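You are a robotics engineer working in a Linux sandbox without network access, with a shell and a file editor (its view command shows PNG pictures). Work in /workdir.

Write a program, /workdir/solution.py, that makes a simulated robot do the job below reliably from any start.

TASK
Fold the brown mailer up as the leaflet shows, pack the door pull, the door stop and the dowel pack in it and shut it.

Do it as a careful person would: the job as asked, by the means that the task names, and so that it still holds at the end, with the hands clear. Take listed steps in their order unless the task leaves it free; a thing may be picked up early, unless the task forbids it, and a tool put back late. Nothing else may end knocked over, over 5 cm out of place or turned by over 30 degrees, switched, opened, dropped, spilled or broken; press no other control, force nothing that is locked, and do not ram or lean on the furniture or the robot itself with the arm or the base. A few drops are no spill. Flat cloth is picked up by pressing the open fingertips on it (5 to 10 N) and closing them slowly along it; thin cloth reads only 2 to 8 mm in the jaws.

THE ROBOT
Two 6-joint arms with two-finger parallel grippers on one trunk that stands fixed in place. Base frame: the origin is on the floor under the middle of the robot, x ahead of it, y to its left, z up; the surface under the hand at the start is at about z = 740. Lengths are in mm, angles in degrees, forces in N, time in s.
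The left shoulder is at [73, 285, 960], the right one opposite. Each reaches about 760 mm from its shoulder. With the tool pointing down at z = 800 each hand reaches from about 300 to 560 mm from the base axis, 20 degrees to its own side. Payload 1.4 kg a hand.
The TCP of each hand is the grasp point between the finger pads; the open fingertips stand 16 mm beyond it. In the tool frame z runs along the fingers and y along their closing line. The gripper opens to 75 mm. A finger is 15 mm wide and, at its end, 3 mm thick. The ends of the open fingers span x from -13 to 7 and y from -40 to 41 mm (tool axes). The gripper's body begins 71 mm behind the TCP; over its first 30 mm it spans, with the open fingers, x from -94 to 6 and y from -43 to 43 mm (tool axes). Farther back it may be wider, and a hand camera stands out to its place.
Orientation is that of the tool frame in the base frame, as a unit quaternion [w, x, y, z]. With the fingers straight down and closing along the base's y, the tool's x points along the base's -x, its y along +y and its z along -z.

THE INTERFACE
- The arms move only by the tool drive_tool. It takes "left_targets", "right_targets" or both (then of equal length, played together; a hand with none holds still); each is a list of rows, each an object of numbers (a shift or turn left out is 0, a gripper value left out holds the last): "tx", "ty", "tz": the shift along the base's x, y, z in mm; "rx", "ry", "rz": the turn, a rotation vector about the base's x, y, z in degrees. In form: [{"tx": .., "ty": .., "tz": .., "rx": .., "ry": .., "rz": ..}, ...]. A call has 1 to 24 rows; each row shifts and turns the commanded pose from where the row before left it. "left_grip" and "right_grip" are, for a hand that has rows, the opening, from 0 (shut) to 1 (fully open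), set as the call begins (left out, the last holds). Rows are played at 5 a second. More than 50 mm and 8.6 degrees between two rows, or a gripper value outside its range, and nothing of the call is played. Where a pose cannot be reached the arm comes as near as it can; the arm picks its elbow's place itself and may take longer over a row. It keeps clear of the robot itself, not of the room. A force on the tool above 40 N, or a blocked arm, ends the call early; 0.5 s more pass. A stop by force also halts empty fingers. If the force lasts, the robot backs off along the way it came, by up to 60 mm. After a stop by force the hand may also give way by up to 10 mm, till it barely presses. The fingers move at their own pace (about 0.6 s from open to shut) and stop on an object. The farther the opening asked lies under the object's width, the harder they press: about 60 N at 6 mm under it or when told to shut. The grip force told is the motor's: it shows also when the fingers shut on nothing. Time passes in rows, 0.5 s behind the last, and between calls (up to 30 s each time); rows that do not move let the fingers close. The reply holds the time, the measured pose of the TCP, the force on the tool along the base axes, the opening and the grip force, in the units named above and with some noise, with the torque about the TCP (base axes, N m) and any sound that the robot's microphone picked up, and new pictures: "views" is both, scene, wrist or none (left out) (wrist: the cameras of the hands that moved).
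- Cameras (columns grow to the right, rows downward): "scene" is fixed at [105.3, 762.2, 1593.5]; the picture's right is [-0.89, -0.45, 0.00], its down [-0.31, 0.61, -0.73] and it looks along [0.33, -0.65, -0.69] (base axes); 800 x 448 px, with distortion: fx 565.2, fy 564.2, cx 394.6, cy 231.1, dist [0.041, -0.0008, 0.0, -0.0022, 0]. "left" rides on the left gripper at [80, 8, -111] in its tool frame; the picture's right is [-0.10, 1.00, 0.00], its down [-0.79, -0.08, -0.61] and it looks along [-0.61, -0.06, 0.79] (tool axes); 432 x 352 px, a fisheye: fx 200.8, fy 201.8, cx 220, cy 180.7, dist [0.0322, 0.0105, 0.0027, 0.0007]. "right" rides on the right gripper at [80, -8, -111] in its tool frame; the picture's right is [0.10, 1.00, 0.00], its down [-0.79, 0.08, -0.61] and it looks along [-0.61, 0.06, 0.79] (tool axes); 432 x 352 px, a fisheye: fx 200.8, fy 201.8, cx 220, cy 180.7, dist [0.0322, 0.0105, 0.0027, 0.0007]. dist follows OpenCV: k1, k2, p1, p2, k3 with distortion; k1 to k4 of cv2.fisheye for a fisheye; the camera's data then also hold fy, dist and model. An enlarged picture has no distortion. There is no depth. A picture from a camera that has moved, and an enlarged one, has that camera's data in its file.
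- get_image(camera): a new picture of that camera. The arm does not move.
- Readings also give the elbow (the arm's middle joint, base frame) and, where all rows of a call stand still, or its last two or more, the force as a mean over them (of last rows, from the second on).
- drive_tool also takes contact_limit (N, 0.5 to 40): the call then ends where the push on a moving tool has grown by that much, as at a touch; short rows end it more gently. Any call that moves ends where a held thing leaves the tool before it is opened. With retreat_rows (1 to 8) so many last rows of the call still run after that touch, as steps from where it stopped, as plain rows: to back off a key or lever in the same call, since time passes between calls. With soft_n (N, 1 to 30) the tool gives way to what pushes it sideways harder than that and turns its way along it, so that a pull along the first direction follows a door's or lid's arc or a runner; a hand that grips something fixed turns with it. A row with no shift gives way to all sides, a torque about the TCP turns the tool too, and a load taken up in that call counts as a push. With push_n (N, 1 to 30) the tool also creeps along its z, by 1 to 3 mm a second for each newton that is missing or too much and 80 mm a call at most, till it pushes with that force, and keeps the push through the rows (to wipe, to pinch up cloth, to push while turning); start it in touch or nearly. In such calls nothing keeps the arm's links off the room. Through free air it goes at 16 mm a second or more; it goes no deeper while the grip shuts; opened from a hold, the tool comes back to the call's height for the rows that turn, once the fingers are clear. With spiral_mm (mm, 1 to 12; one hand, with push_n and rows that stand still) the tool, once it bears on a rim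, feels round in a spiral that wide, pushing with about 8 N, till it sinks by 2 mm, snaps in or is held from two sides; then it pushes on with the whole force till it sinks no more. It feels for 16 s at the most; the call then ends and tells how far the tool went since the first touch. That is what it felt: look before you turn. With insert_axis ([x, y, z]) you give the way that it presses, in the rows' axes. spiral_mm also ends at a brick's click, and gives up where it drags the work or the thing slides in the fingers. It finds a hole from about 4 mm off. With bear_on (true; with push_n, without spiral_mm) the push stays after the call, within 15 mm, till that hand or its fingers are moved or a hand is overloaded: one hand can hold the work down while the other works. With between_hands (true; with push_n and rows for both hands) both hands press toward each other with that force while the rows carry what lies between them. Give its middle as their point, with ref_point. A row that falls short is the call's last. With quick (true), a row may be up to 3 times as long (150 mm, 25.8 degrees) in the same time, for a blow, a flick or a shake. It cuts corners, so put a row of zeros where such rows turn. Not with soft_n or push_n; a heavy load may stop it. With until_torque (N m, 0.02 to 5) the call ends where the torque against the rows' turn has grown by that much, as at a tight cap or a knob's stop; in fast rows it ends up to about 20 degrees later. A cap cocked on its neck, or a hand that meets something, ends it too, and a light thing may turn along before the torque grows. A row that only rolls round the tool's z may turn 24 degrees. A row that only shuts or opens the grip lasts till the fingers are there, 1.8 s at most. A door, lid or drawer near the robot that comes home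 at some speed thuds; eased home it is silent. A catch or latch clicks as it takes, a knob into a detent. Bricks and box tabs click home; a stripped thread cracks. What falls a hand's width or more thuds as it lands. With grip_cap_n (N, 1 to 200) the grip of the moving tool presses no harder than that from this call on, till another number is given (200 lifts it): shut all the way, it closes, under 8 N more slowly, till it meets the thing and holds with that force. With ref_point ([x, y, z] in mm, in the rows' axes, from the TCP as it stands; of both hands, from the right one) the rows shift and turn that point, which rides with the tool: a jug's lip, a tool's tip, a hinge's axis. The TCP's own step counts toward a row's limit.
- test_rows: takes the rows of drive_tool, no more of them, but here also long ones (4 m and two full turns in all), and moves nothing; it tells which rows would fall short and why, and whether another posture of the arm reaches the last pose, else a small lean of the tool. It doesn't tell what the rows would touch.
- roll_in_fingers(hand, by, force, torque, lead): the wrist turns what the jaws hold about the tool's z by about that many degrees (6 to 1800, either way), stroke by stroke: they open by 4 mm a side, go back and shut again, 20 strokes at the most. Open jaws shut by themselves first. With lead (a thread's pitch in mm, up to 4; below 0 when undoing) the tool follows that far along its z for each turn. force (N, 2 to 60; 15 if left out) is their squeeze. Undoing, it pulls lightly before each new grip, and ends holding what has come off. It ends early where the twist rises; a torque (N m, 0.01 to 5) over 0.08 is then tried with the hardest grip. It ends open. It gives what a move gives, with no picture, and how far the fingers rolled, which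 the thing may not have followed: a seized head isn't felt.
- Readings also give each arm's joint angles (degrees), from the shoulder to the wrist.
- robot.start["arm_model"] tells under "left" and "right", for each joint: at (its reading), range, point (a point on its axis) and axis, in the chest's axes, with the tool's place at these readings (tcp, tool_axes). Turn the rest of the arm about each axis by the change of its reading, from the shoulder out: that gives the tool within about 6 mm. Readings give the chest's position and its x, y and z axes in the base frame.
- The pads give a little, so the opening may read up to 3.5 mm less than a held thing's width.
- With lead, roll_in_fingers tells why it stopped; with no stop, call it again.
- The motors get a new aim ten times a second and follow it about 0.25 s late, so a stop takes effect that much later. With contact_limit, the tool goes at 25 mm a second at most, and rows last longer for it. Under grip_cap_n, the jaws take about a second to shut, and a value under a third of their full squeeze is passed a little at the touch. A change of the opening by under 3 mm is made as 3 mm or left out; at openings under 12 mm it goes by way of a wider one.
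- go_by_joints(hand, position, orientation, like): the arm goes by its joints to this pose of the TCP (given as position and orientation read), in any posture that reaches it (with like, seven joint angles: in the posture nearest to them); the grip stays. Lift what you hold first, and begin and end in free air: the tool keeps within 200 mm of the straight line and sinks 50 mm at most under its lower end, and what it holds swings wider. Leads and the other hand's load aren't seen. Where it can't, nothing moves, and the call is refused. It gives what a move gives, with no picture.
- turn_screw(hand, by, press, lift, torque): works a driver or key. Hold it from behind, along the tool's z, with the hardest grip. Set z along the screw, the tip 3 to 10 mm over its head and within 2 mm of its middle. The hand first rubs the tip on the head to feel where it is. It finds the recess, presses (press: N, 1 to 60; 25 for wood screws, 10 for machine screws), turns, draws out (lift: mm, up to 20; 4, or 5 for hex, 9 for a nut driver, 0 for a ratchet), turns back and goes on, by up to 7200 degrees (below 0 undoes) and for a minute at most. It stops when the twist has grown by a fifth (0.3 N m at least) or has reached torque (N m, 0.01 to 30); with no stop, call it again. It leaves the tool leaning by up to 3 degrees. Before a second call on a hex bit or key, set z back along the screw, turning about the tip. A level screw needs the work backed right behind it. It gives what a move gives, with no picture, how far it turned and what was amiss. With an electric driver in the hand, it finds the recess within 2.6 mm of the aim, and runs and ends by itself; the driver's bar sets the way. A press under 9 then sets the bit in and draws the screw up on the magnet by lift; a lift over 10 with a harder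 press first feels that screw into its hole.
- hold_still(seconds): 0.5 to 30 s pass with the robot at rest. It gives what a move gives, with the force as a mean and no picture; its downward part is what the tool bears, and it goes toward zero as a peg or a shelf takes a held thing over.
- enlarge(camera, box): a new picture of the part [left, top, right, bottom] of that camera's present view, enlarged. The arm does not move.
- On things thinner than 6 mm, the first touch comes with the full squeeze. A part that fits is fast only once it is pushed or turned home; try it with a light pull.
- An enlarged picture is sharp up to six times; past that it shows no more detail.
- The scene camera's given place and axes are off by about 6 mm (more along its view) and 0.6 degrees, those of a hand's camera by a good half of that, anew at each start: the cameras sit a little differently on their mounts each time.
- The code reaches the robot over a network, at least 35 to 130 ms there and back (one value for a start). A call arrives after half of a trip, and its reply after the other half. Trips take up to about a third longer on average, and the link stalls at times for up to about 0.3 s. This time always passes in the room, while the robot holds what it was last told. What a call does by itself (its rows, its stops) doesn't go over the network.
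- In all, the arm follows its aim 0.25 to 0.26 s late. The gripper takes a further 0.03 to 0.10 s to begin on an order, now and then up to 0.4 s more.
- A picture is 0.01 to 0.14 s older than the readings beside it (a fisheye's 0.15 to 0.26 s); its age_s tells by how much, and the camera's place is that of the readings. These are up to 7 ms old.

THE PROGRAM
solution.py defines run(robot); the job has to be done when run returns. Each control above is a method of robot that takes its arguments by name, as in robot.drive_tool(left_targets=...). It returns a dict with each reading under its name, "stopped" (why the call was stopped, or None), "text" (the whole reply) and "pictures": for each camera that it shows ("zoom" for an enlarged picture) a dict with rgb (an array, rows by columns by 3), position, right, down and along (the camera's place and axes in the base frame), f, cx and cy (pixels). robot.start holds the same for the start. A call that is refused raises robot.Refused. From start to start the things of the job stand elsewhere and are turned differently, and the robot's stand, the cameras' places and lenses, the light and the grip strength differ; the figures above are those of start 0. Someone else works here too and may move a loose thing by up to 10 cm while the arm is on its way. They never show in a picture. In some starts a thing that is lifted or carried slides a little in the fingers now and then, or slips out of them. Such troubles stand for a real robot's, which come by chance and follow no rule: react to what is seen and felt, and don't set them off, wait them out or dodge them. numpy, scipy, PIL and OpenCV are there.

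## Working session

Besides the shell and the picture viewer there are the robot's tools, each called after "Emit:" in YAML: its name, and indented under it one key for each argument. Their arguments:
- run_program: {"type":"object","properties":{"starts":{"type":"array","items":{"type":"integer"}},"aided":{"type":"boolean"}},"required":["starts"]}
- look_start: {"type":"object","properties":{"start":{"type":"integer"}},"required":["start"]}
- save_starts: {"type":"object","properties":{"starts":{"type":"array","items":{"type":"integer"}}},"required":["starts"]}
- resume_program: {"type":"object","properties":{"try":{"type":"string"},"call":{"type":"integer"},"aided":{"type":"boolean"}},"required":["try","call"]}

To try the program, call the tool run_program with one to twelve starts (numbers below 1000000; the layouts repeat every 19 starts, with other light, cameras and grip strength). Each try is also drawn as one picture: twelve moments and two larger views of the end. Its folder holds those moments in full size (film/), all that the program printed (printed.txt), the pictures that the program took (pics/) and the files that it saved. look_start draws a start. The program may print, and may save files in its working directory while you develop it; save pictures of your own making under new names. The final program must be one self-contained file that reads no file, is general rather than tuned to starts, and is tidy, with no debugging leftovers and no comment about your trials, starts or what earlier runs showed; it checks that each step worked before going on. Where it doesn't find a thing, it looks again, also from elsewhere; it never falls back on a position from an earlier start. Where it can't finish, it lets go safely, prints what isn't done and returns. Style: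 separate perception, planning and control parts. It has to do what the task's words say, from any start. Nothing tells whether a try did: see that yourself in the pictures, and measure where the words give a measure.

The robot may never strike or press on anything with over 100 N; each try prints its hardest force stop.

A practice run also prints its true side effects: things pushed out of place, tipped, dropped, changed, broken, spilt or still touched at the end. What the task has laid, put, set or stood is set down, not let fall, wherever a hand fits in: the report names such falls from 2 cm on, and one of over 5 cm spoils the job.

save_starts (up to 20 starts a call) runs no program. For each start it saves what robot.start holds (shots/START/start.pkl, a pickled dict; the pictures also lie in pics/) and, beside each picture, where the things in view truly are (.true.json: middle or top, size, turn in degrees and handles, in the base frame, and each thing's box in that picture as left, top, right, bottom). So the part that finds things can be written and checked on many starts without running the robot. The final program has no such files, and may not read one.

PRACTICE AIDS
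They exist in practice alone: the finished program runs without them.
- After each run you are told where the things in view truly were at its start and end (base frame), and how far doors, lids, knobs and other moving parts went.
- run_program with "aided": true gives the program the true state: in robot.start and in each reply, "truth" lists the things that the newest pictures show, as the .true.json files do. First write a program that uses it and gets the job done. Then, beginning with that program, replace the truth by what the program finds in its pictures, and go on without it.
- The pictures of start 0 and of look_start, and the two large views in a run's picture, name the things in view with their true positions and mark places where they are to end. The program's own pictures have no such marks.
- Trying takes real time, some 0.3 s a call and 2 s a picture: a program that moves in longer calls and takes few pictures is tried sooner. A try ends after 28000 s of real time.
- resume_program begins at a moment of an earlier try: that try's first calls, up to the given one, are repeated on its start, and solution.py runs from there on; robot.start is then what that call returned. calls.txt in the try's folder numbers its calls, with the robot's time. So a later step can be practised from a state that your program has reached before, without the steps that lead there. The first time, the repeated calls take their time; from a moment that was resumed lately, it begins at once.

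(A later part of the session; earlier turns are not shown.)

```bash
cd /workdir && cat s.sh && sh s.sh 111 2>&1 | cut -c1-220
```

```text
# sh s.sh RUN: setbacks and ends of all starts of a batch
for d in runs/$1_*; do echo "## $d"; grep 'SETBACK\|CRASH\|Error\|END\|cut short\|REFUSED\|STOP\|lid press\|inside:' $d/dbg.txt | cut -c1-${2:-170}; grep ' TRUE ' $d/dbg.txt | tail -1 | cut -c1-170; done
## runs/111_start39
[74] SETBACK the door pull has been moved ['clear_away:2303', 'park:2334', 'new:3080', 'transfer:2368', 'take:2400']
[148] STOP stopped in row 1 (right hand): the force on the tool passed its limit at 40 N (the readings are from after the stop); the commanded pose is now the measured on
[148] SETBACK a move was cut short ['lift_wall:2521', 'pry:2543', 'new:3080', 'go:1280', 'play:1297']
[399]   inside: u -66.6 64.3 v -36.7 0.8
[421]   inside: u -25.1 82.2 v -9.8 46.7
[444]   inside: u -88.6 -6.9 v 11.2 59.3
[465] SETBACK the mailer is not where it was ['close_box:2847', 'carry_by_tuck:2898', 'glance:2167']
[481] SETBACK the mailer is not where it was ['close_box:2844', 'bring_back:2661', 'grip_wall:2670', 'glance:2167']
[492] SETBACK the mailer is not where it was ['close_box:2844', 'bring_back:2661', 'grip_wall:2670', 'glance:2167']
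[503] SETBACK the mailer is not where it was ['close_box:2844', 'bring_back:2661', 'grip_wall:2670', 'glance:2167']
[514] SETBACK the mailer is not where it was ['close_box:2844', 'bring_back:2661', 'grip_wall:2670', 'glance:2167']
[525] SETBACK the mailer is not where it was ['close_box:2844', 'bring_back:2661', 'grip_wall:2670', 'glance:2167']
[526] cut short
[526]  TRUE 527 12 -86.9 tilt 0 back=91 front=90 Li=90 Lo=90 Lt=90 Lw=81 lid=19 Rfe=90 Rt=91 Rw=80
## runs/111_start41
[390]   inside: u -64.6 66.4 v -35.2 3.0
[411]   inside: u -83.9 23.7 v -9.9 45.5
[432]   inside: u 1.7 83.4 v 13.2 61.3
[509] SETBACK the tuck did not go in ['close_box:2852', 'press_lid:3000']
[568] SETBACK the tuck did not go in ['close_box:2852', 'press_lid:3000']
[625] lid press r tip [ -0.9 -31.9  74.6] err [-0.9  3.4 -0.7] [ 0.6 -0.7  1.1] gap 74.8
[634] END t=1443
[630]  TRUE 545 -193 -54.0 tilt 0 back=91 front=89 Lo=90 Lt=90 lid=91 Rfe=90 Ri=89 Ro=90 Rt=91 Rw=89 tuck=89
## runs/111_start42
[195] STOP None ['right hand out of reach, approached as far as the arm can: row 10 (row 10: joint 4 at its end (1 is at the shoulder); short by 5.0 mm and 4.0 degrees)']
[397]   inside: u -70.5 60.5 v -34.6 3.2
[416]   inside: u -77.9 29.7 v -10.1 44.8
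[438]   inside: u 7.9 89.3 v 13.0 60.6
[528] lid press r tip [ -0.9 -32.   74. ] err [-0.9  2.5 -2.3] [ 0.4 -0.1  0.9] gap 74.9
[537] END t=1242
[534]  TRUE 569 -180 -58.4 tilt 0 back=91 front=89 Lo=90 Lt=89 lid=91 Rfe=90 Ri=89 Ro=90 Rt=90 Rw=89 tuck=89
## runs/111_start43
[140] SETBACK the front wall did not stay lifted ['lift_wall:2531']
[387] SETBACK the side wall did not stay over ['fold_side:2741']
[458]   inside: u -70.4 60.3 v -36.2 0.7
[480]   inside: u -29.5 82.3 v -7.5 44.6
[491] STOP stopped in row 13 (right hand): the held thing left the tool; the commanded pose is now the measured one []
[491] SETBACK a move was cut short ['pack:2347', 'new:3080', 'transfer:2370', 'set_down:2429', 'settle:1363', 'new:3080', 'go:1280', 'play:1297']
[521]   inside: u -81.1 1.1 v 13.7 62.7
[610] lid press r tip [ -0.3 -32.5  75.6] err [-0.2  2.9  0.5] [ 0.3 -0.6  1. ] gap 74.9
[618] END t=1400
[615]  TRUE 531 -179 -53.2 tilt 0 back=91 front=89 Lo=90 Lt=88 lid=91 Rfe=90 Ri=90 Ro=90 Rt=89 Rw=89 tuck=89
## runs/111_start45
[389]   inside: u -62.7 68.3 v -37.3 0.8
[411]   inside: u -79.7 27.8 v -8.2 47.4
[432]   inside: u 2.1 83.5 v 13.2 60.8
[513] lid press r tip [ -1.1 -32.6  75.6] err [-1.1  2.3 -0.1] [ 0.9 -0.4  0.9] gap 74.7
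[522] END t=1196
[518]  TRUE 564 -179 -57.9 tilt 0 back=91 front=89 Li=90 Lo=90 Lt=90 lid=91 Rfe=90 Ri=90 Ro=90 Rt=90 Rw=89 tuck=89
## runs/111_start46
[73] SETBACK the door pull has been moved ['clear_away:2303', 'park:2334', 'new:3080', 'transfer:2368', 'take:2400']
[156] STOP stopped in row 17 (right hand): the force on the tool passed its limit at 48 N (the readings are from after the stop); the commanded pose is now the measured o
[156] SETBACK a move was cut short ['lift_wall:2521', 'pry:2540', 'new:3080', 'go:1280', 'play:1297']
[219] SETBACK the front wall did not stay up ['fold_front_wall:2641']
[385] SETBACK the side wall did not stay over ['fold_side:2741']
[509]   inside: u -68.5 62.3 v -36.4 0.8
[530]   inside: u -33.6 78.3 v -9.1 42.6
[552]   inside: u -84.4 -3.2 v 13.2 60.4
[638] SETBACK the tuck did not go in ['close_box:2852', 'press_lid:3000']
[681] lid press r tip [ -3.1 -29.5  75.1] err [-3.1  3.7 -2.9] [ 0.5 -0.3  1. ] gap 74.9
[690] END t=1578
[687]  TRUE 581 -186 -58.2 tilt 0 back=91 front=89 Lo=90 Lt=82 lid=91 Rfe=90 Ri=90 Ro=90 Rt=90 Rw=89 tuck=89
## runs/111_start52
[421]   inside: u -66.8 64.3 v -37.2 1.3
[440]   inside: u -18.9 88.6 v -6.0 49.9
[463]   inside: u -72.3 9.1 v 12.4 60.0
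[549] lid press r tip [  5.6 -25.2  78.3] err [5.6 9.6 2.2] [ 1.7 -1.1  1.2] gap 74.8
[558] END t=1266
[554]  TRUE None back=91 front=89 Lo=90 Lt=89 lid=91 Rfe=90 Ri=89 Ro=90 Rt=90 Rw=89 tuck=89
## runs/111_start56
[403]   inside: u -68.9 62.3 v -37.2 1.6
[424]   inside: u -33.5 78.6 v -6.7 43.8
[444]   inside: u -90.4 -9.0 v 10.0 57.5
[533] lid press r tip [ -1.1 -35.8  73.5] err [-1.1 -1.1 -2.5] [ 0.  -0.5  0.7] gap 74.7
[542] END t=1281
[539]  TRUE None back=91 front=89 Li=90 Lo=90 Lt=90 lid=91 Rfe=90 Ri=89 Ro=90 Rt=91 Rw=89 tuck=89
## runs/111_start57
[205] SETBACK the front wall did not stay up ['fold_front_wall:2641']
[413] SETBACK the tabs did not click ['fold_side:2742', 'click_side:2835']
[458]   inside: u -67.1 63.6 v -36.5 0.4
[478]   inside: u -81.1 26.6 v -13.6 41.0
[500]   inside: u 1.2 82.5 v 6.6 53.9
[507] SETBACK the left arm cannot reach there ['close_box:2845', 'fold_wings:2872', 'approach:2181', 'travel:1321']
[519] SETBACK the left arm cannot reach there ['close_box:2845', 'fold_wings:2872', 'approach:2181', 'travel:1321']
[531] SETBACK the left arm cannot reach there ['close_box:2845', 'fold_wings:2872', 'approach:2181', 'travel:1321']
[543] SETBACK the left arm cannot reach there ['close_box:2845', 'fold_wings:2872', 'approach:2181', 'travel:1321']
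[555] SETBACK the left arm cannot reach there ['close_box:2845', 'fold_wings:2872', 'approach:2181', 'travel:1321']
[567] SETBACK the left arm cannot reach there ['close_box:2845', 'fold_wings:2872', 'approach:2181', 'travel:1321']
[568] cut short
[568]  TRUE 457 34 -90.0 tilt 0 Li=88 Lo=90 Lt=91 lid=-7 Rbe=90 Ri=92 Ro=90 Rt=88
## runs/111_start59
[75] SETBACK the door pull has been moved ['clear_away:2303', 'park:2334', 'new:3080', 'transfer:2368', 'take:2400']
[463]   inside: u -70.2 59.9 v -34.6 -0.1
[500] STOP None ["right hand out of reach, approached as far as the arm can: row 3 (row 3: the arm would meet the robot's body; short by 5.0 mm and 0.0 degrees)"]
[501] STOP None ["right hand out of reach, approached as far as the arm can: row 1 (row 1: the arm would meet the robot's body; short by 5.0 mm and 0.0 degrees)"]
[502] STOP None ["right hand out of reach, approached as far as the arm can: row 1 (row 1: the arm would meet the robot's body; short by 5.0 mm and 0.0 degrees)"]
[504] SETBACK the fingers missed the door stop ['pack:2344', 'park:2334', 'new:3080', 'transfer:2368', 'take:2409']
[547] STOP None ["right hand out of reach, approached as far as the arm can: row 3 (row 3: the arm would meet the robot's body; short by 5.0 mm and 0.0 degrees)"]
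[548] STOP None ["right hand out of reach, approached as far as the arm can: row 1 (row 1: the arm would meet the robot's body; short by 5.0 mm and 0.0 degrees)"]
[549] STOP None ["right hand out of reach, approached as far as the arm can: row 1 (row 1: the arm would meet the robot's body; short by 5.0 mm and 0.0 degrees)"]
[551] SETBACK the fingers missed the door stop ['pack:2344', 'park:2334', 'new:3080', 'transfer:2368', 'take:2409']
[593] STOP None ["right hand out of reach, approached as far as the arm can: row 3 (row 3: the arm would meet the robot's body; short by 4.0 mm and 0.0 degrees)"]
[594] STOP None ["right hand out of reach, approached as far as the arm can: row 1 (row 1: the arm would meet the robot's body; short by 6.0 mm and 0.0 degrees)"]
[595] STOP None ["right hand out of reach, approached as far as the arm can: row 1 (row 1: the arm would meet the robot's body; short by 5.0 mm and 0.0 degrees)"]
[597] SETBACK the fingers missed the door stop ['pack:2344', 'park:2334', 'new:3080', 'transfer:2368', 'take:2409']
[641] STOP None ["right hand out of reach, approached as far as the arm can: row 3 (row 3: the arm would meet the robot's body; short by 5.0 mm and 0.0 degrees)"]
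[642] STOP None ["right hand out of reach, approached as far as the arm can: row 1 (row 1: the arm would meet the robot's body; short by 5.0 mm and 0.0 degrees)"]
[643] STOP None ["right hand out of reach, approached as far as the arm can: row 1 (row 1: the arm would meet the robot's body; short by 5.0 mm and 0.0 degrees)"]
[645] SETBACK the fingers missed the door stop ['pack:2344', 'park:2334', 'new:3080', 'transfer:2368', 'take:2409']
[679] SETBACK the door stop is not to be found ['pack:2340', 'within_reach:2307', 'locate:2116']
[720] STOP None ["right hand out of reach, approached as far as the arm can: row 3 (row 3: the arm would meet the robot's body; short by 4.0 mm and 0.0 degrees)"]
[721] STOP None ["right hand out of reach, approached as far as the arm can: row 1 (row 1: the arm would meet the robot's body; short by 5.0 mm and 0.0 degrees)"]
[722] STOP None ["right hand out of reach, approached as far as the arm can: row 1 (row 1: the arm would meet the robot's body; short by 6.0 mm and 0.0 degrees)"]
[724] SETBACK the fingers missed the door stop ['pack:2344', 'park:2334', 'new:3080', 'transfer:2368', 'take:2409']
[730] END t=1706
[730]  TRUE 430 21 -79.8 tilt 0 Lo=90 Lt=89
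## runs/111_start63
[48] SETBACK the views of the mailer do not agree ['new:3080', 'calibrate:2063']
[271] STOP None ["left hand out of reach, approached as far as the arm can: row 22 (row 22: the arm would meet the robot's body; short by 5.0 mm and 0.0 degrees)"]
[473]   inside: u -66.8 64.0 v -36.6 0.7
[495]   inside: u -27.7 84.5 v -9.0 40.9
[517]   inside: u -88.1 -7.1 v 8.5 55.4
[605] lid press r tip [ -0.9 -33.5  73.6] err [-0.9  2.5 -0.6] [ 0.3 -0.5  1.1] gap 74.8
[613] END t=1375
[610]  TRUE 569 -177 -56.4 tilt 0 back=91 front=89 Lo=90 Lt=91 lid=91 Rfe=90 Ri=89 Ro=90 Rt=90 Rw=89 tuck=89
## runs/111_start70
[349]   inside: u -70.5 60.3 v -36.4 0.9
[369]   inside: u -27.7 84.1 v -11.6 40.5
[391]   inside: u -84.6 -3.5 v 11.2 58.1
[479] lid press r tip [  0.6 -36.9  73.2] err [ 0.6 -1.6 -2.1] [ 0.2 -0.3  0.7] gap 74.5
[488] END t=1157
[485]  TRUE 568 -187 -61.6 tilt 0 back=91 front=89 Lo=90 Lt=91 lid=91 Rfe=90 Ri=90 Ro=90 Rt=90 Rw=89 tuck=89
```

```bash
cd /workdir && sed -n '/def close_box/,$p' f/job.py
```

```text
    def close_box(self):
        self.expect()
        box = self.inspect_lid()
        if wings_outside(box):
            self.bring_back('right side', 30)
            self.fold_wings()
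        if box.folds['tuck'] < 25:
            self.carry_by_tuck()
        if not tuck_inside(self.box):
            if not ready_to_insert(self.box, self.layout.spots['insert']):
                self.crease_tuck()
            self.insert_tuck()
        self.press_lid()

    def inspect_lid(self):
        """Look at the box from its side, since from the front an open lid has much the outline of a shut one."""
        if not self.views:
            self.rest(self.right)
        return self.inspect(self.left, 'lid', facing=self.box.yaw)

    def leave_wing(self, arm):
        self.release(arm, 22, 0)
        arm.shift(5 * UP, 27, speed=80)
        arm.shift(Half(self.box, arm.side).way(70, 0, 30), 30,
                  rot=turn(self.box.rot @ U, -12) @ arm.planned()[1], speed=80)
        self.go()

    def fold_wings(self):
        """Fold both wings and lower the lid till they are inside; the left hand keeps hold of its wing."""
        left, right = self.arms
        box, wings = self.box, {arm: f'{arm.name} wing' for arm in self.arms}
        for arm in (right, left):
            self.approach(arm, *wing_grip(box, arm), 32)
            self.go()
        box = self.glance(left)
        for arm in self.arms:
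            arm.line(*wing_grip(box, arm), speed=60)
        self.go(still=1)
        self.nip(self.arms, 20)
        self.lead(wings, box.folded(wings_at(96, box.folds['lid'])), 16, ease=False)
        self.go(still=2)
        self.lead(wings, box.folded(wings_at(96, 39)), 10, ease=False)
        self.go(still=2)
        for arm in self.arms:
            arm.shift(4 * UP, rows=3)
        self.lead(wings, self.layout.spots['handover'].folded({**box.folds, **wings_at(90, 40)}), 16)
        for arm in self.arms:
            arm.shift(-4 * UP, force=-2.5 * UP, rows=3)
        self.go(still=3)
        left.brace()
        self.go()
        self.leave_wing(right)
        self.doubt({'lid': 10})

    def carry_by_tuck(self):
        """Take the lid by the end of its tuck, and turn the box so that the left hand can get at the tuck's side."""
        left, right = self.arms
        self.approach(right, *tuck_end_grip(self.box), 34, 45)
        box = self.glance(right)
        right.line(*tuck_end_grip(box), speed=60)
        self.go(still=1)
        self.nip([right], 20)
        if left.gripping:
            self.leave_wing(left)
        self.lead({right: 'tuck'}, box.folded({'lid': 62, 'tuck': 0}), 8)
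        self.go(still=3)
        self.lead({right: 'tuck'}, self.layout.spots['tuck'].folded({**box.folds, 'lid': 79, 'tuck': 0}), 20)
        self.go(still=3)
        self.locked.update(WINGS)

    def crease_tuck(self):
        """Fold the tuck by its side against a fingertip on the lid, so that it stays half folded."""
        left, right = self.arms
        box = self.box
        self.approach(left, *tuck_side_grip(box), 30, 45)
        if right.gripping:
            place = riding(tuck_side_grip(box), right.planned()[::-1], right.pose()[::-1])[0]
        else:
            box = self.glance(left)
            place = tuck_side_grip(box)[0]
        left.line(place - 45 * left.planned()[1][:, 2])
        self.settle(left)
        left.line(place, speed=50)
        self.go(still=2)
        self.nip([left], FIRM)
        if right.gripping:
            self.release(right, 22, 36)
            self.go()
        left.line(*tuck_side_grip(box), rows=2)
        spot = self.layout.spots['tuck'].folded(box.folds)
        if box.apart(spot) > 12:
            self.lead({left: 'tuck'}, spot, 4 + int(box.apart(spot) / 6))
            self.go(still=2)
            box = spot
        place, rot, into = lid_touch(box, -15, 36, 2)
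        self.approach(right, place, rot, 0, 40)
        right.line(place + 8 * UP, speed=60)
        right.line(place, speed=20)
        right.line(force=3 * into, rows=3)
        self.go(still=1)
        for i, (lid, tuck, pull, hold) in enumerate(through(crease_path(box), 9), 1):
            state = box.folded({'lid': lid, 'tuck': tuck})
            place, rot, into = lid_touch(state, -15, 36, 2)
            right.line(place, rot, hold * into)
            left.line(*tuck_side_grip(state), -pull * into, spin=60)
            if i % 3 == 0:
                self.go(still=1)
                left.stiffen()
        self.wait(6)
        eased_off = {'lid': 43, 'tuck': 62}
        self.box = box.folded(eased_off)
        left.relax()
        left.line(*tuck_side_grip(self.box), spin=40)
        right.relax()
        right.shift(back=60, speed=80)
        self.go()
        self.lead({left: 'tuck'}, self.layout.spots['insert'].folded(self.box.folds), 6)
        self.go(still=1)
        self.release(left, 12, 50)
        self.go()
        self.expect(eased_off, 15, 22)

    def insert_tuck(self):
        """With the left hand as a stop behind the box, push the tuck round till it clears the front wall, and down."""
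        left, right = self.arms
        self.approach(right, *tuck_push(self.box, 52)[:2], STRADDLE, 45)
        box = self.glance(right)
        self.approach(left, *back_stop(box, 18), 0, 0)
        left.line(*back_stop(box, -2), speed=30)
        self.go(still=1)
        self.expect(shift=6)
        box = self.glance(right)
        right.line(*tuck_push(box, 52)[:2], speed=60)
        self.go()
        for i, (lid, tuck, depth, push, weight) in enumerate(through(insert_path(box), 6), 1):
            place, rot, way = tuck_push(box.folded({'lid': lid, 'tuck': tuck}), depth)
            right.row(place, rot, push * way - weight * UP)
            left.line(force=box.rot @ (0, -push, 0))
            if i % 3 == 0:
                self.go(still=1)
                for arm in self.arms:
                    arm.stiffen()
        for _ in range(4):
            if right.pose()[0][2] > right.planned()[0][2] + 2:
                right.line(rows=2)
                self.go(still=2)
                right.stiffen()
        for arm in self.arms:
            arm.relax()
        self.go()
        right.open(JAW)
        right.shift(box.rot @ (0, -6, 3), rows=2)
        right.shift(back=85, speed=80)
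        left.line(*back_stop(box, 15), speed=60)
        left.shift(back=90)
        self.expect({'lid': 68, 'tuck': 98}, 25)
        self.glance(right)

    def press_lid(self):
        right, box = self.right, self.inspect_lid()
        require(tuck_inside(box), 'the tuck did not go in')
        start = min(box.folds['lid'] - 6, 70)
        self.travel(right, *lid_touch(box.folded({'lid': start}), 0, 100, 20)[:2])
        for lid in np.linspace(start, 91, 7):
            right.line(lid_touch(box.folded({'lid': lid}), 0, 100, 1.5)[0], force=-3 * UP, speed=40)
        right.line(force=-9 * UP, rows=3)
        self.go(still=3)
        short = right.pose()[0][2] - right.planned()[0][2]
        right.relax()
        right.shift(70 * UP, speed=60)
        self.go()
        self.expect({'lid': 90, 'tuck': 90}, 30)
        require(short < 6, 'the lid does not go down')
        require(self.inspect_lid().folds['lid'] > 83, 'the lid did not stay shut')


def run(robot):
    job = Job(robot)
    steps = job.steps()
    for i, (what, step, panels) in enumerate(steps):
        trouble = job.attempt(step, panels)
        if trouble:
            print(f'Stopped, because {trouble}. Not done: ' + '; '.join(what for what, _, _ in steps[i:]) + '.')
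            return
    job.recover([])
    print('The mailer is folded, packed and shut.')
```

```bash
cd /workdir && sed -n '/def inspect(/,/def approach/p' f/bench.py; awk -F'[][]' '$2>=455 && $2<=483' runs/111_start39/dbg.txt | cut -c1-230
```

```text
    def inspect(self, arm, panel='base', facing=None):
        """Look at the mailer, unless it has been seen since it was touched, and again till a panel's fold is clear."""
        def clear():
            return self.views and self.lead_of.get(panel, np.inf) > 12

        if panel != 'base':
            self.doubt({panel: 20})
        spot = (dict(zip(PANELS, self.box.faces()))[panel].mean(0) + self.box.point((0, 0, 40))) / 2
        for view in () if clear() else self.views_of(arm, spot, 330, 3, facing):
            if self.absorb(view) and clear():
                break
        require(self.views, 'the mailer cannot be made out')
        return self.box

    def glance(self, arm, tolerance=25):
        """Play what is queued and check, from where the hand then is, that the mailer is still in its place."""
        before = self.box
        self.go(still=3)
        require(self.absorb(self.shoot(arm)) and self.box.apart(before) < tolerance, 'the mailer is not where it was')
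        return self.box

    def press_on(self, arm, place, force):
        """Queue a gentle landing on a place below, and a push on it."""
        arm.line(place + 12 * UP, speed=70)
        arm.line(place, speed=20)
        arm.line(force=-force * UP, rows=4)

    def approach(self, arm, place, rot, gap, distance=55):
[465] NOT SEEN q 0.39 0.40 0.41 0.41 522 15 -86 d [-2.2 -4.7] 0.9 lid=40(39) Rw=90(88) Lw=90(90)
[465] SETBACK the mailer is not where it was ['close_box:2847', 'carry_by_tuck:2898', 'glance:2167']
[465]  l tip [-96.4 -24.  108.1] err [ 0.4 -0.  -3.6] [-0.3  0.3 -0.4] gap 2.7
[465]  r tip [ 64.  -66.9 232.3] err [ 0.9  0.1 -5.5] [-0.5 -0.2 -0.5] gap 33.4
[466]  TRUE 527 13 -86.9 tilt 0 back=91 front=90 Li=90 Lo=90 Lt=90 Lw=90 lid=39 Ri=89 Rt=91 Rw=88
[466]    true door pull [501.9   8.5 751. ] yaw 89.0 tilt 0 in box [  3.1 -25.1  11. ] 177.0
[466]    true door stop [530.4 -17.9 751. ] yaw 124.0 tilt 0 in box [31.1  1.9 11. ] -148.0
[466]    true dowel pack [556.   57.6 751. ] yaw -87.0 tilt 0 in box [-42.9  31.5  11. ] 1.0
[477] see lid/44 tuck/5 Rw/2 Lw/12 q 0.95 525 15 -88 d [-3.1 -1.3] -1.1 lid=23(19) Rw=90(80) Lw=82(81)
[481] NOT SEEN lid/44 tuck/5 Rw/2 Lw/12 q 0.67 0.63 0.64 0.63 525 15 -88 d [-3.1 -1.3] -1.1 lid=23(19) Rw=90(80) Lw=82(81)
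[481] SETBACK the mailer is not where it was ['close_box:2844', 'bring_back:2661', 'grip_wall:2670', 'glance:2167']
[481]  l tip [-88.2 -64.   92.3] err [ 0.7 -1.6 -2.8] [-0.1 -0.  -0.2] gap 39.5
[481]  r tip [ 473.3 -295.1  213.9] err [-1.7 -2.8 -6.1] [-1.   0.7 -0.2] gap 33.4
[482]  TRUE 527 12 -86.9 tilt 0 back=91 front=90 Li=90 Lo=90 Lt=90 Lw=81 lid=19 Rfe=90 Rt=91 Rw=80
[482]    true door pull [501.9   7.5 751. ] yaw 90.0 tilt 0 in box [  3.1 -25.1  11. ] 178.0
[482]    true door stop [531.4 -18.9 751. ] yaw 124.0 tilt 0 in box [31.1  2.9 11. ] -148.0
[482]    true dowel pack [556.   56.6 751. ] yaw -87.0 tilt 0 in box [-42.9  31.5  11. ] 1.0
```

```bash
cd /workdir && sed -n '/def absorb/,/def inspect(/p' f/bench.py; sed -n '/def expect/,/def absorb/p' f/bench.py | head -40; awk -F'[][]' '$2>=446 && $2<=465' runs/111_start39/dbg.txt | cut -c1-200; grep -n "NOT SEEN" runs/111_*/dbg.txt | cut -c1-190; python3 pv.py 111_start39 2 2 465 481
```

```text
    def absorb(self, view):
        """Fit the mailer to a new view, with those taken since it was touched; tells whether it was found."""
        doubts = {**dict.fromkeys(self.loose(), 7), **{name: doubt for name, doubt in self.doubts.items() if doubt}}
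        fit = fit_mailer(self.box, [*self.views[-2:], view], doubts, self.shift)
        if fit.quality >= 0.68:
            self.box, self.views, self.lead_of = sprung_back(fit.box), fit.taken, fit.lead
        return fit.quality >= 0.68

    def inspect(self, arm, panel='base', facing=None):
    def expect(self, folds=None, doubt=0, shift=12):
        """The mailer has been touched: these folds should now be so, give or take a doubt."""
        if self.views:
            self.views, self.doubts, self.shift = [], {}, 0
        self.box = self.box.folded(folds or {})
        self.doubts.update(dict.fromkeys(folds or {}, doubt))
        self.shift = max(self.shift, shift)

    def doubt(self, doubts):
        """Allow for so many degrees, at least, in these folds at the next look."""
        self.doubts.update({name: max(doubt, self.doubts.get(name, 0)) for name, doubt in doubts.items()})

    def loose(self):
        """The panels that stand off the table and can still swing; a raised side flap hems its ears in."""
        hemmed = {f'{arm.name} {wall} ear' for arm in self.arms for wall in ('front', 'back') if self.raised(arm)}
        return [name for name, face in zip(PANELS, self.box.faces())
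                if face[:, 2].max() > TABLE + 25 and name not in self.locked | hemmed | {'base'}]

    def raised(self, arm):
        return self.box.folds[f'{arm.name} outer'] > 25

    def absorb(self, view):
[448] see lid/109 q 0.93 439 23 -87 d [-1.7 -1. ] 0.1 
[453] see lid/158 q 0.93 440 23 -87 d [-1.3  0. ] -0.2 
[465] NOT SEEN q 0.39 0.40 0.41 0.41 522 15 -86 d [-2.2 -4.7] 0.9 lid=40(39) Rw=90(88) Lw=90(90)
[465] SETBACK the mailer is not where it was ['close_box:2847', 'carry_by_tuck:2898', 'glance:2167']
[465]  l tip [-96.4 -24.  108.1] err [ 0.4 -0.  -3.6] [-0.3  0.3 -0.4] gap 2.7
[465]  r tip [ 64.  -66.9 232.3] err [ 0.9  0.1 -5.5] [-0.5 -0.2 -0.5] gap 33.4
runs/111_start39/dbg.txt:134:[465] NOT SEEN q 0.39 0.40 0.41 0.41 522 15 -86 d [-2.2 -4.7] 0.9 lid=40(39) Rw=90(88) Lw=90(90)
runs/111_start39/dbg.txt:143:[481] NOT SEEN lid/44 tuck/5 Rw/2 Lw/12 q 0.67 0.63 0.64 0.63 525 15 -88 d [-3.1 -1.3] -1.1 lid=23(19) Rw=90(80) Lw=82(81)
runs/111_start39/dbg.txt:152:[492] NOT SEEN lid/81 tuck/23 Rw/3 Lw/15 q 0.65 0.67 0.67 0.67 525 15 -88 d [-3.5 -1.2] -1.0 lid=23(19) Rw=90(80) Lw=84(81)
runs/111_start39/dbg.txt:161:[503] NOT SEEN lid/71 tuck/17 Rw/4 Lw/15 q 0.68 0.66 0.65 0.66 525 15 -88 d [-3.3 -1.2] -0.8 lid=23(19) Rw=92(80) Lw=84(81)
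runs/111_start39/dbg.txt:170:[514] NOT SEEN lid/82 tuck/23 Rw/4 Lw/14 q 0.73 0.67 0.68 0.67 525 16 -88 d [-3.7 -1.6] -1.2 lid=23(19) Rw=95(80) Lw=84(81)
runs/111_start39/dbg.txt:179:[525] NOT SEEN lid/75 tuck/15 Rw/6 Lw/14 q 0.70 0.66 0.66 0.66 524 15 -88 d [-3.5 -2.2] -1.1 lid=23(19) Rw=97(80) Lw=84(81)
```

View /workdir/tmp/m.png

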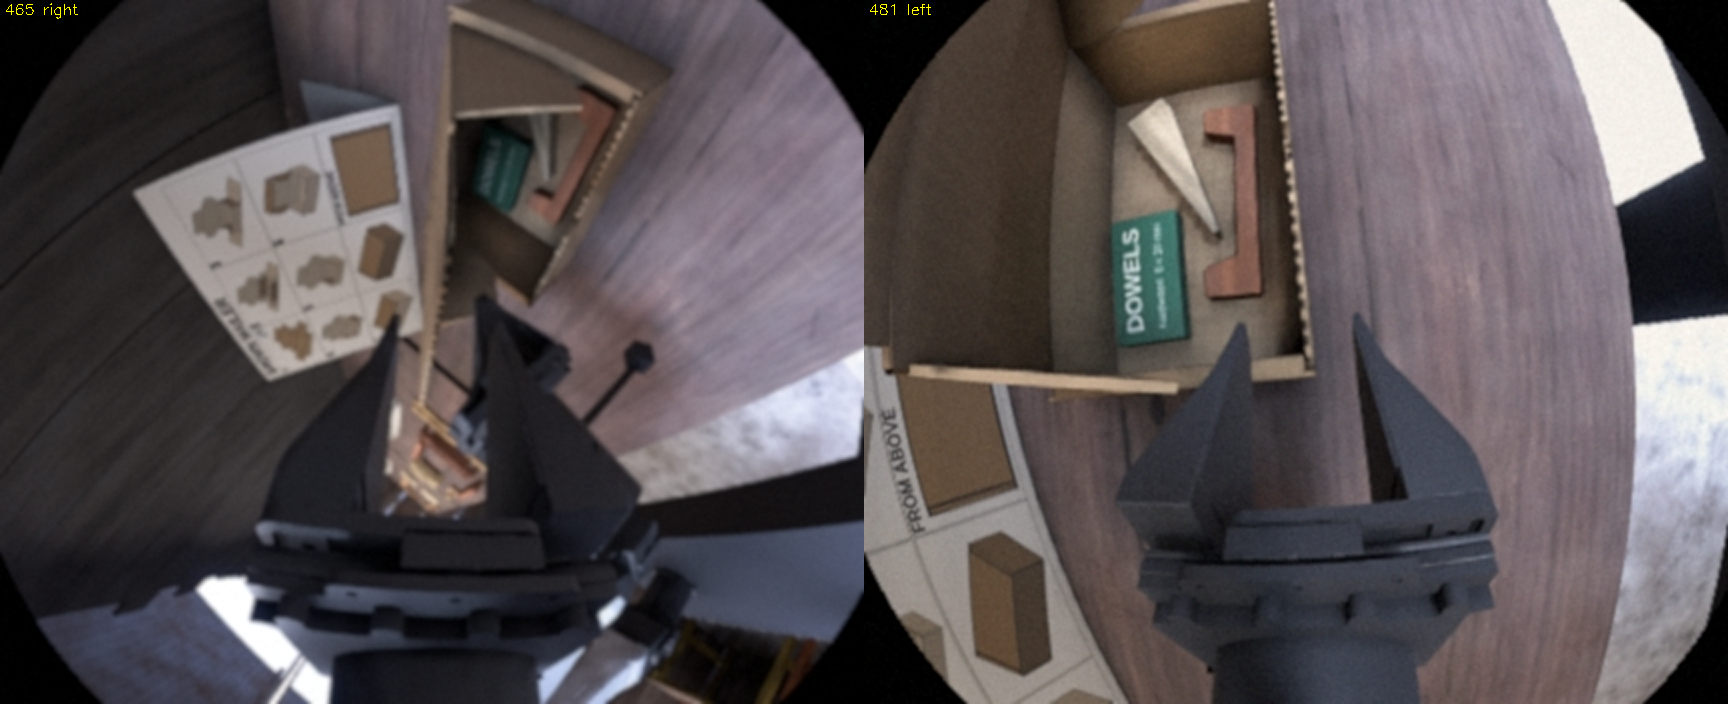

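```bash
cd /workdir && grep -n "^def \|^class " f/perception.py; sed -n '/^def fit_mailer/,/^def sprung_back/p' f/perception.py | head -90; grep -h "see\|SEEN" runs/111_*/dbg.txt | grep -o " q [0-9. ]*" | awk '{print $2}' | sort -n | awk '{a[NR]=$1} END{print a[1],a[int(NR*.01)],a[int(NR*.03)],a[int(NR*.1)],a[int(NR*.5)]}'
```

```text
4:class View:
86:def gripper_solids(gap):
99:class HandCamera:
148:def table_grid(x_range, y_range, step, height=TABLE):
153:def pitch(grid):
157:def peaks(curves):
164:def robust_step(misfit, spread, offset=0.0, weight=1.0, least=0.4):
176:def search_blank(view, near=None):
200:def register(view, blank):
224:def sight_blank(view, blank):
230:def fit_arms(sightings, blank):
258:class Edges:
316:class Areas:
355:def varied(box, names, change):
364:class MailerFit:
438:def search_mailer(guess, view, reach=170):
456:def sprung_back(box):
461:def fit_mailer(guess, views, doubts, shift):
473:class TableMap:
528:def likeness(view, name, grid, seen):
539:def silhouette(faces, eye, grid):
548:def moments(points):
553:def match_ware(ware, eye, grid, patch, seen):
566:def patches(view, name, grid, seen):
574:def sight_ware(view, name, grid, box, table):
590:def find_wares(views, name, box, table, near=None):
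610:def find_packed(view, name, box):
def fit_mailer(guess, views, doubts, shift):
    """The best fit to the newest view: near the guess and with the older views if that is good, else farther off."""
    view, flat = views[-1], guess.cloud()[:, 2].max() < TABLE + 40
    fit = MailerFit(guess, views, doubts, shift)
    for search in (lambda: search_mailer(guess, view), lambda: fit.box,
                   lambda: search_blank(view).folded(guess.folds) if flat else guess):
        if fit.quality < 0.82:
            other = MailerFit(search(), [view], doubts, 25)
            fit = other if other.support > fit.support + 15 else fit
    return fit


class TableMap:
    """The extent of the table, and the tall things that stand on it."""
    STEP = 5

    def __init__(self, views, blank):
        self.grid = table_grid((60, 1100), (-850, 850), self.STEP)
        votes, count = np.zeros((2, *self.grid.shape[:2]))
        middle = np.linalg.norm(self.grid - blank.origin, axis=-1) < 600
        for view in views:
            pixels = view.project(self.grid)
            seen = view.shows(pixels)
            bare = (np.abs(view.sample(view.redness, pixels)) < 0.055) & (view.sample(view.yellowness, pixels) < 0.11)
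            light = view.sample(view.brightness, pixels)
            bare &= seen & (light > np.median(light[bare & seen & middle]) - 0.5)
            votes, count = votes + bare, count + seen
        bare = cv2.medianBlur((votes > 0.45 * count).view(np.uint8), 3)
        card = cv2.dilate((panel_at(blank.local(self.grid)) >= 0).view(np.uint8), np.ones((5, 5), np.uint8)) > 0
        parts = label(cv2.morphologyEx(bare * ~card, cv2.MORPH_OPEN, np.ones((7, 7), np.uint8)))[0]
        beside = np.unique(parts[distance_transform_edt(~card) < 4])
        cells = self.grid[np.isin(parts, beside[beside > 0])]
        self.frame = min((Placed(0, 0, yaw) for yaw in np.arange(-9, 9, 0.5)), key=lambda f: self.area(f, cells))
        self.low, self.high = np.percentile(self.frame.local(cells)[:, :2], [0.3, 99.7], axis=0)
        other = (bare == 0) & ~card & (self.inset(self.grid) > 30)
        other = cv2.morphologyEx(other.view(np.uint8), cv2.MORPH_CLOSE, np.ones((3, 3), np.uint8))
        parts = label(cv2.morphologyEx(other, cv2.MORPH_OPEN, np.ones((3, 3), np.uint8)))[0]
        large = np.flatnonzero(np.bincount(parts.ravel())[1:] * self.STEP ** 2 > 25000) + 1
        self.tall = binary_fill_holes(np.isin(parts, large))
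        self.clear, self.bare = (distance_transform_edt(free) * self.STEP for free in (~self.tall, parts == 0))

    @staticmethod
    def area(frame, cells):
        return np.diff(np.percentile(frame.local(cells)[:, :2], [0.3, 99.7], axis=0), axis=0).prod()

    def inset(self, points):
        """How far points lie within the table's edges."""
        local = self.frame.local(points)[..., :2]
        return np.minimum(local - self.low, self.high - local).min(-1)

    def read(self, chart, points):
        cells = (points - self.grid[0, 0])[..., :2] / self.STEP
        return map_coordinates(chart, np.moveaxis(cells, -1, 0), order=1, mode='nearest')

    def clearance(self, points):
        """How far points lie from the foot of anything tall."""
        return self.read(self.clear, points)

    def elbow_room(self, points):
        """How far points lie from anything that lay on the table, other than the mailer."""
        return self.read(self.bare, points)

    def cloud(self):
        rim = self.tall & (distance_transform_edt(self.tall) < 1.5)
        return (self.grid[rim][::2] + np.arange(0, 281, 14)[:, None, None] * UP).reshape(-1, 3)


def likeness(view, name, grid, seen):
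    """Which cells of a level grid differ in colour from the table around them as a ware does."""
    pixels, window, contrast = view.project(grid), 2 * int(60 / pitch(grid)) + 1, []
    for image in (view.redness, view.yellowness):
        values = view.sample(image, pixels)
        levels = np.clip(128.5 + 250 * np.where(seen, values, np.median(values[seen])), 0, 255).astype(np.uint8)
        contrast.append(values - (cv2.medianBlur(levels, window) - 128.0) / 250)
    ratio = (contrast[0] + 1j * contrast[1]) / complex(*WARES[name]['tint'])
    return (ratio.real > 0.5) & (ratio.real < 2) & (np.abs(ratio.imag) < 0.7 * ratio.real) & seen


def silhouette(faces, eye, grid):
    """Which cells of a level grid some faces cover, seen from an eye."""
    shape, step = np.zeros(grid.shape[:2], np.uint8), pitch(grid)
    for face in faces:
        face = eye + (face - eye) * ((eye[2] - grid[0, 0, 2]) / np.maximum(eye[2] - face[:, 2], 20))[:, None]
        cv2.fillPoly(shape, [np.round(16 * (face - grid[0, 0])[:, 1::-1] / step).astype(np.int32)], 1, shift=4)
    return shape > 0


def moments(points):
    """Middle of some points, and the heading of their length."""
    return points.mean(0), heading(np.linalg.eigh(np.cov(points[:, :2].T))[1][:, 1])
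0.07 0.37 0.73 0.89 0.96
```

```bash
cd /workdir && sed -n '4,45p;316,437p' f/perception.py
```

```text
class View:
    """A picture with the camera that took it; table is the table's colour as this camera sees it."""

    def __init__(self, picture, place, rot, hidden, table):
        self.picture, self.place, self.rot, self.hidden, self.table = picture, place, rot, hidden, table

    def posed(self, place, rot):
        view = copy.copy(self)
        view.place, view.rot = place, rot
        return view

    def moved(self, change):
        """The same picture as seen by a camera shifted and turned a little."""
        return self.posed(self.place + change[:3], from_rotvec(change[3:]) @ self.rot)

    def project(self, points):
        """Pixels of points in the room; those that the fisheye cannot see land far outside the picture."""
        lens = self.picture
        x, y, z = np.moveaxis((points - self.place) @ self.rot, -1, 0)
        r = np.hypot(x, y) + 1e-9
        angle = np.arctan2(r, z)
        gain = angle * np.polyval([*lens['dist'][::-1], 1], angle ** 2) / r
        pixels = np.stack([lens['cx'] + lens['f'] * x * gain, lens['cy'] + lens['fy'] * y * gain], -1)
        return np.where(angle[..., None] < 1.4, pixels, -1000.0)

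    def rays(self, pixels):
        """Directions in the room through some pixels."""
        lens, angles = self.picture, np.linspace(0, 1.5, 200)
        x, y = (pixels[:, 0] - lens['cx']) / lens['f'], (pixels[:, 1] - lens['cy']) / lens['fy']
        r = np.hypot(x, y) + 1e-9
        angle = np.interp(r, angles * np.polyval([*lens['dist'][::-1], 1], angles ** 2), angles)
        return np.c_[x / r * np.sin(angle), y / r * np.sin(angle), np.cos(angle)] @ self.rot.T

    def shows(self, pixels):
        """Which pixels lie in the picture and are not covered by the robot."""
        return map_coordinates((~self.hidden).view(np.uint8), [pixels[..., 1], pixels[..., 0]], order=0) > 0

    def sample(self, image, pixels):
        return map_coordinates(image, [pixels[..., 1], pixels[..., 0]], order=1)

    def across(self, points, along, outward):
        """Pixels of points on edges, and the normals of those edges in the picture."""
class Areas:
    """Rays through a view, to tell whether a mailer covers the card in it, each panel with an even brightness."""
    STEP = 5

    def __init__(self, box, view):
        rows, columns = (index[::self.STEP, ::self.STEP].ravel() for index in np.indices(view.hidden.shape))
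        rays, middle = view.rays(np.c_[columns, rows]), box.point((0, 50, 80)) - view.place
        keep = ~view.hidden[rows, columns] & (np.linalg.norm(np.cross(rays, middle), axis=1) < 330)
        self.eye, self.rays, self.known = view.place, rays[keep].astype(np.float32), {}
        self.card, self.light = (image[rows, columns][keep] for image in (view.card, view.brightness))
        self.pixels = np.c_[columns, rows][keep]

    def depth(self, number, rot, shift):
        key = number, rot.tobytes(), shift.tobytes()
            start, ways = np.float32((self.eye - shift) @ rot), self.rays @ np.float32(rot)
            distance = -start[2] / (ways[:, 2] + 1e-9)
            hit = (panel_at(start + distance[:, None] * ways) == number) & (distance > 0)
            self.known[key] = np.where(hit, distance, np.inf)

    def labels(self, box):
        """The number of the panel that each ray meets first, or one more than the last for none."""
        depths = [self.depth(number, *frame) for number, frame in enumerate(box.frames.values())]
        return np.argmin([*depths, np.full(len(self.rays), 1e4, np.float32)], 0)

    def support(self, box):
        labels, weight = self.labels(box), np.maximum(self.card, 0)
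        counts, sums = np.bincount(labels, weight), np.bincount(labels, weight * self.light)
        uneven = weight @ self.light ** 2 - (sums ** 2 / (counts + 1e-6)).sum()
        return self.card[labels < len(PANELS)].sum() / 2 - 0.7 * uneven

    def found(self, box):
        """How well the mailer covers the card on it and right around it."""
        on = self.labels(box) < len(PANELS)
        near = cKDTree(self.pixels[on]).query(self.pixels)[0] < 3.1 * self.STEP
        return (self.card[on] > -0.5).sum() / max(on.sum() + (self.card[near & ~on] > 0.5).sum(), 60)


def varied(box, names, change):
    """The mailer shifted, turned and with folds changed; a name may join several folds with '+'."""
    folds = dict(box.folds)
    for joined, angle in zip(names, change[3:]):
        for name in joined.split('+'):
            folds[name] += angle
    return Mailer(box.x + change[0], box.y + change[1], box.yaw + change[2], folds)


class MailerFit:
    """A mailer fitted to some views; doubts tell how far each fold may be from the guess, shift how far its place."""
    CAMERA_SPREAD = [0.35, 0.35, 0.5, 0.12, 0.12, 0.06]

    def __init__(self, guess, views, doubts, shift=12):
        self.guess, self.taken = guess, views
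        self.names = sorted(doubts, key=lambda name: list(PANELS).index(name.split('+')[-1]))
        self.spread = np.r_[shift / 4, shift / 4, shift / 12, [doubts[name] / 4 for name in self.names],
                            self.CAMERA_SPREAD * len(views)]
        self.change, self.centre, self.lead = np.zeros(len(self.spread)), np.zeros(len(self.spread)), {}
        self.refine(16, 10, 6)
        for _ in range(2):
            box, views = self.state(self.change)
            areas = [Areas(box, view) for view in views]
            jumps = [self.scan(3 + i, doubts[name], views, areas) for i, name in enumerate(self.names)]
            self.refine(8, 5, 3)
            if max(jumps, default=0) < 8:
                break
        self.box, self.views = self.state(self.change)
        edges, areas = Edges(self.box, self.views[-1]), Areas(self.box, self.views[-1])
        self.quality = min(edges.found(self.box), 2 * areas.found(self.box) - 1)
        self.support = edges.support(self.box) + areas.support(self.box)

    def state(self, change):
        cameras = change[3 + len(self.names):].reshape(-1, 6)
        return varied(self.guess, self.names, change), [view.moved(c) for view, c in zip(self.taken, cameras)]

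    def scan(self, index, doubt, views, areas):
        """Try a fold over its whole range, by areas and, where those leave it open, by edges; gives how far it went."""
        name, before = self.names[index - 3], self.change[index]

        @lru_cache(None)
        def rough(angle):
            self.change[index] = angle
            box = varied(self.guess, self.names, self.change)
            sunk = max(0, TABLE - 4 - min(face[:, 2].min() for face in box.faces()))
            return sum(a.support(box) for a in areas) - sunk - 4 * np.log(1 + (angle / doubt) ** 2), box

        @lru_cache(None)
        def worth(angle):
            value, box = rough(angle)
            return value + sum(Edges(box, view).support(box) for view in views)

        most = {'lid': 95, 'tuck': 120, 'wing': 105}.get(name.split()[-1], 140)
        low, high = (-30, 30) if '+' in name else np.array([-66, most]) - self.guess.folds[name]
        angles = sorted(np.arange(low, high, 2.5 if name.endswith(('back', 'lid')) else 5), key=lambda a: -rough(a)[0])
        rivals = [angle for angle in angles[:40 if doubt >= 15 else 5] if rough(angle)[0] > rough(before)[0] - 40]
        best = max([before, *rivals], key=worth)
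        others = [angle for angle in angles if abs(angle - best) > 22]
        self.lead[name] = worth(best) - max(worth(angle) for angle in others if angle in [others[0], *rivals])
        self.change[index] = best
        self.centre[index] = best * (abs(best) > doubt / 2)
        return abs(best - before)

    def refine(self, *reaches):
        """Draw the mailer's edges onto those in the views, sought so many pixels away."""
        for reach in reaches:
            box, views = self.state(self.change)
            edges = [Edges(box, view) for view in views]
            found = [e.search(box, reach) for e in edges]
            targets = [e.pixels(box) + f[0][:, None] * e.normal for e, f in zip(edges, found)]
            weight = np.concatenate([f[1] * np.where(e.free, 1, 0.35) for e, f in zip(edges, found)])
            if weight.sum() < 12:
                return

            def misfit(step):
                moved, cameras = self.state(self.change + step)
                return np.concatenate([((view.project(moved.carried(e.panel, e.points)) - target) * e.normal).sum(1)
                                       for view, e, target in zip(cameras, edges, targets)])

            for _ in range(2):
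                self.change += robust_step(misfit, self.spread, self.change - self.centre, weight, 0.4 + reach / 4)[0]
```

```bash
cd /workdir && sed -n '46,85p;258,315p' f/perception.py; cat rp.py | head -50
```

```text
        pixels = self.project(points)
        tangent = self.project(points + along) - pixels
        normal = tangent[:, ::-1] * [1, -1] / (np.linalg.norm(tangent, axis=1)[:, None] + 1e-9)
        return pixels, normal * np.sign(((self.project(points + outward) - pixels) * normal).sum(1))[:, None]

    @cached_property
    def logs(self):
        return np.log(gaussian_filter(self.picture['rgb'].astype(np.float32), (0.8, 0.8, 0)) + 12)

    @cached_property
    def yellowness(self):
        """High on card and pale wood, about zero on the table, the floor and the robot, in light and in shade."""
        return (self.logs - self.table) @ np.float32([-0.3, 1.3, -1])

    @cached_property
    def redness(self):
        """About zero on the table, above that on red wood, below it on everything grey, yellow or green."""
        return (self.logs - self.table) @ np.float32([1, -1.45, 0.45])

    @cached_property
    def card(self):
        """From -1 where the picture surely shows no card to 1 where it has the colour of card."""
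        telling = (self.picture['rgb'][..., 1] < 250) & ~self.hidden
        return np.clip((self.yellowness - 0.085) / 0.04, -1, 1) * telling

    @cached_property
    def brightness(self):
        return np.ascontiguousarray(self.logs[..., 1])

    @cached_property
    def detail(self):
        """The brightness without its soft changes, such as those at the rims of shadows."""
        return self.brightness - gaussian_filter(self.brightness, 2.0)

    @cached_property
    def sharpness(self):
        """High on sharp steps in brightness and on the fluted edges of card."""
        return np.sqrt(gaussian_filter(self.detail ** 2, 1.2))


class Edges:
    """The edges of a mailer that a view should show: against the background, or against a panel lit otherwise."""

    def __init__(self, box, view):
        rots = box.stacked[0][RIM_PANEL]
        points, outward = box.carried(RIM_PANEL, RIM_POINT), np.einsum('nij,nj->ni', rots, RIM_OUT)
        face, rays = rots[:, :, 2], points - view.place
        distance, along = np.linalg.norm(rays, axis=1), np.cross(face, outward)
        side = np.cross(along, rays) / distance[:, None]
        keep = np.linalg.norm(side, axis=1) > 0.25
        side *= (np.sign((side * outward).sum(1)) / (np.linalg.norm(side, axis=1) + 1e-9))[:, None]
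        pixels, normal = view.across(points, along, side)
        keep &= view.shows(pixels)
        before = box.cast(view.place, points[keep] - 1.5 * side[keep])[0]
        behind, neighbour = box.cast(view.place, points[keep] + 4 * side[keep])
        alike = (box.stacked[0][neighbour, :, 2] * face[keep]).sum(1) > cos(28)
        free = np.isinf(behind)
        plain = (before > distance[keep] - 9) & (behind > distance[keep] - 14) & (free | ~alike)
        chosen = np.flatnonzero(keep)[plain]
        thick = np.sign((side * face).sum(1))[chosen] * CARD / 2
        self.view, self.free, self.panel, self.normal = view, free[plain], RIM_PANEL[chosen], normal[chosen]
        self.points = RIM_POINT[chosen] + np.outer(thick, UP)

    def pixels(self, box):
        return self.view.project(box.carried(self.panel, self.points))

    def response(self, box, offsets, half):
        """How much like its edge the picture looks at these offsets from each point, in steps of twice half."""
        view = self.view
        line = self.pixels(box)[:, None] + offsets[:, None] * self.normal[:, None]
        inner, outer = line - half * self.normal[:, None], line + half * self.normal[:, None]
        colour = view.sample(view.yellowness, inner) - view.sample(view.yellowness, outer)
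        shade = np.abs(view.sample(view.detail, inner) - view.sample(view.detail, outer))
        against = np.maximum(colour, 0) / 0.08 * (1 + np.minimum(2 * shade, 0.3))
        return np.where(self.free[:, None], against, shade / 0.09) * view.shows(inner) * view.shows(outer)

    def search(self, box, reach):
        """The offset in pixels to the nearest clear edge from each point, and how clear that edge is."""
        offsets = np.arange(-reach, reach + 0.1, 0.5)
        response = np.sqrt(self.response(box, offsets, 1.25))
        found, strength = peaks(response * np.exp(-0.5 * (offsets / (1.3 * reach)) ** 2))
        return offsets[0] + 0.5 * found, np.clip(2.5 * strength - 1.25, 0, 1)

    def found(self, box):
        """The part of the outline that is where it should be."""
        there = self.response(box, np.array([-1.0, 0, 1]), 1.5).max(1) > 0.6
        return there[self.free].sum() / max(self.free.sum(), 25)

    def support(self, box):
        """Edges that are there, less those that are missing."""
        pixels = self.pixels(box)
        outer = np.minimum(self.response(box, np.array([-1.25, 1.25]), 2.5).max(1), 1)
        inner = np.minimum(self.view.sample(self.view.sharpness, pixels) / 0.045, 1)
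        worth = np.where(self.free, np.maximum(1.7 * outer - 0.7, inner - 0.7), 1.6 * inner - 0.6)
        crowd = cKDTree(pixels).query_ball_point(pixels, 3, return_length=True)
        return (worth / crowd).sum()


"replay a step offline till a setback and save the state: python3 rp.py SOL RUN STEP [nth] -> tmp/st_RUN.pkl"
import sys,glob,pickle,os,types,traceback
sol,run,step=sys.argv[1],sys.argv[2],int(sys.argv[3]);nth=int(sys.argv[4]) if len(sys.argv)>4 else 1
from tp import calls
L=calls(run)
g={'__name__':'x'};exec(compile(open(sol).read(),'s','exec'),g)
n,b=pickle.load(open(sorted(glob.glob(f'/workdir/runs/{run}*/ck_{step:02d}.pkl'))[0],'rb'));d,g['D'].tie=pickle.loads(b)
os.chdir('/workdir/tmp')
D=g['D'];D.n=n
class R:
    class Refused(Exception):pass
    start={}
    def __getattr__(s,name):
        def call(**k):
            D.n+=1;n0,k0,r=L[D.n]
            assert n0==name,(D.n,n0,name)
            if isinstance(r,str):raise R.Refused(r)
            if r.get('pictures'):D.truth=r.get('truth',[])
            return r
        return call
j=g['Job'].__new__(g['Job']);j.__dict__.update(d);j.robot=R();D.job=j
what,st,panels=j.steps()[step]
for i in range(nth):
    try: st();print('no setback');break
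    except g['Setback'] as e:
        print(D.n,e)
        if i<nth-1: j.recover(panels);continue
        tb=e.__traceback__;fr={}
        while tb:
            f=tb.tb_frame;fr[f.f_code.co_name]={k:v for k,v in f.f_locals.items() if k not in('self','s','g','L','R','D','j','st','e','tb','f','fr') and not isinstance(v,(types.FunctionType,types.GeneratorType,types.ModuleType,type)) and f.f_code.co_name not in('<module>','new')};tb=tb.tb_next
        j.robot=None;j.views=[g['_lean'](v) for v in j.views]
        pickle.dump((j.__dict__,fr),open(f'/workdir/tmp/st_{run}_{step}.pkl','wb'));print({k:list(v) for k,v in fr.items()})
```

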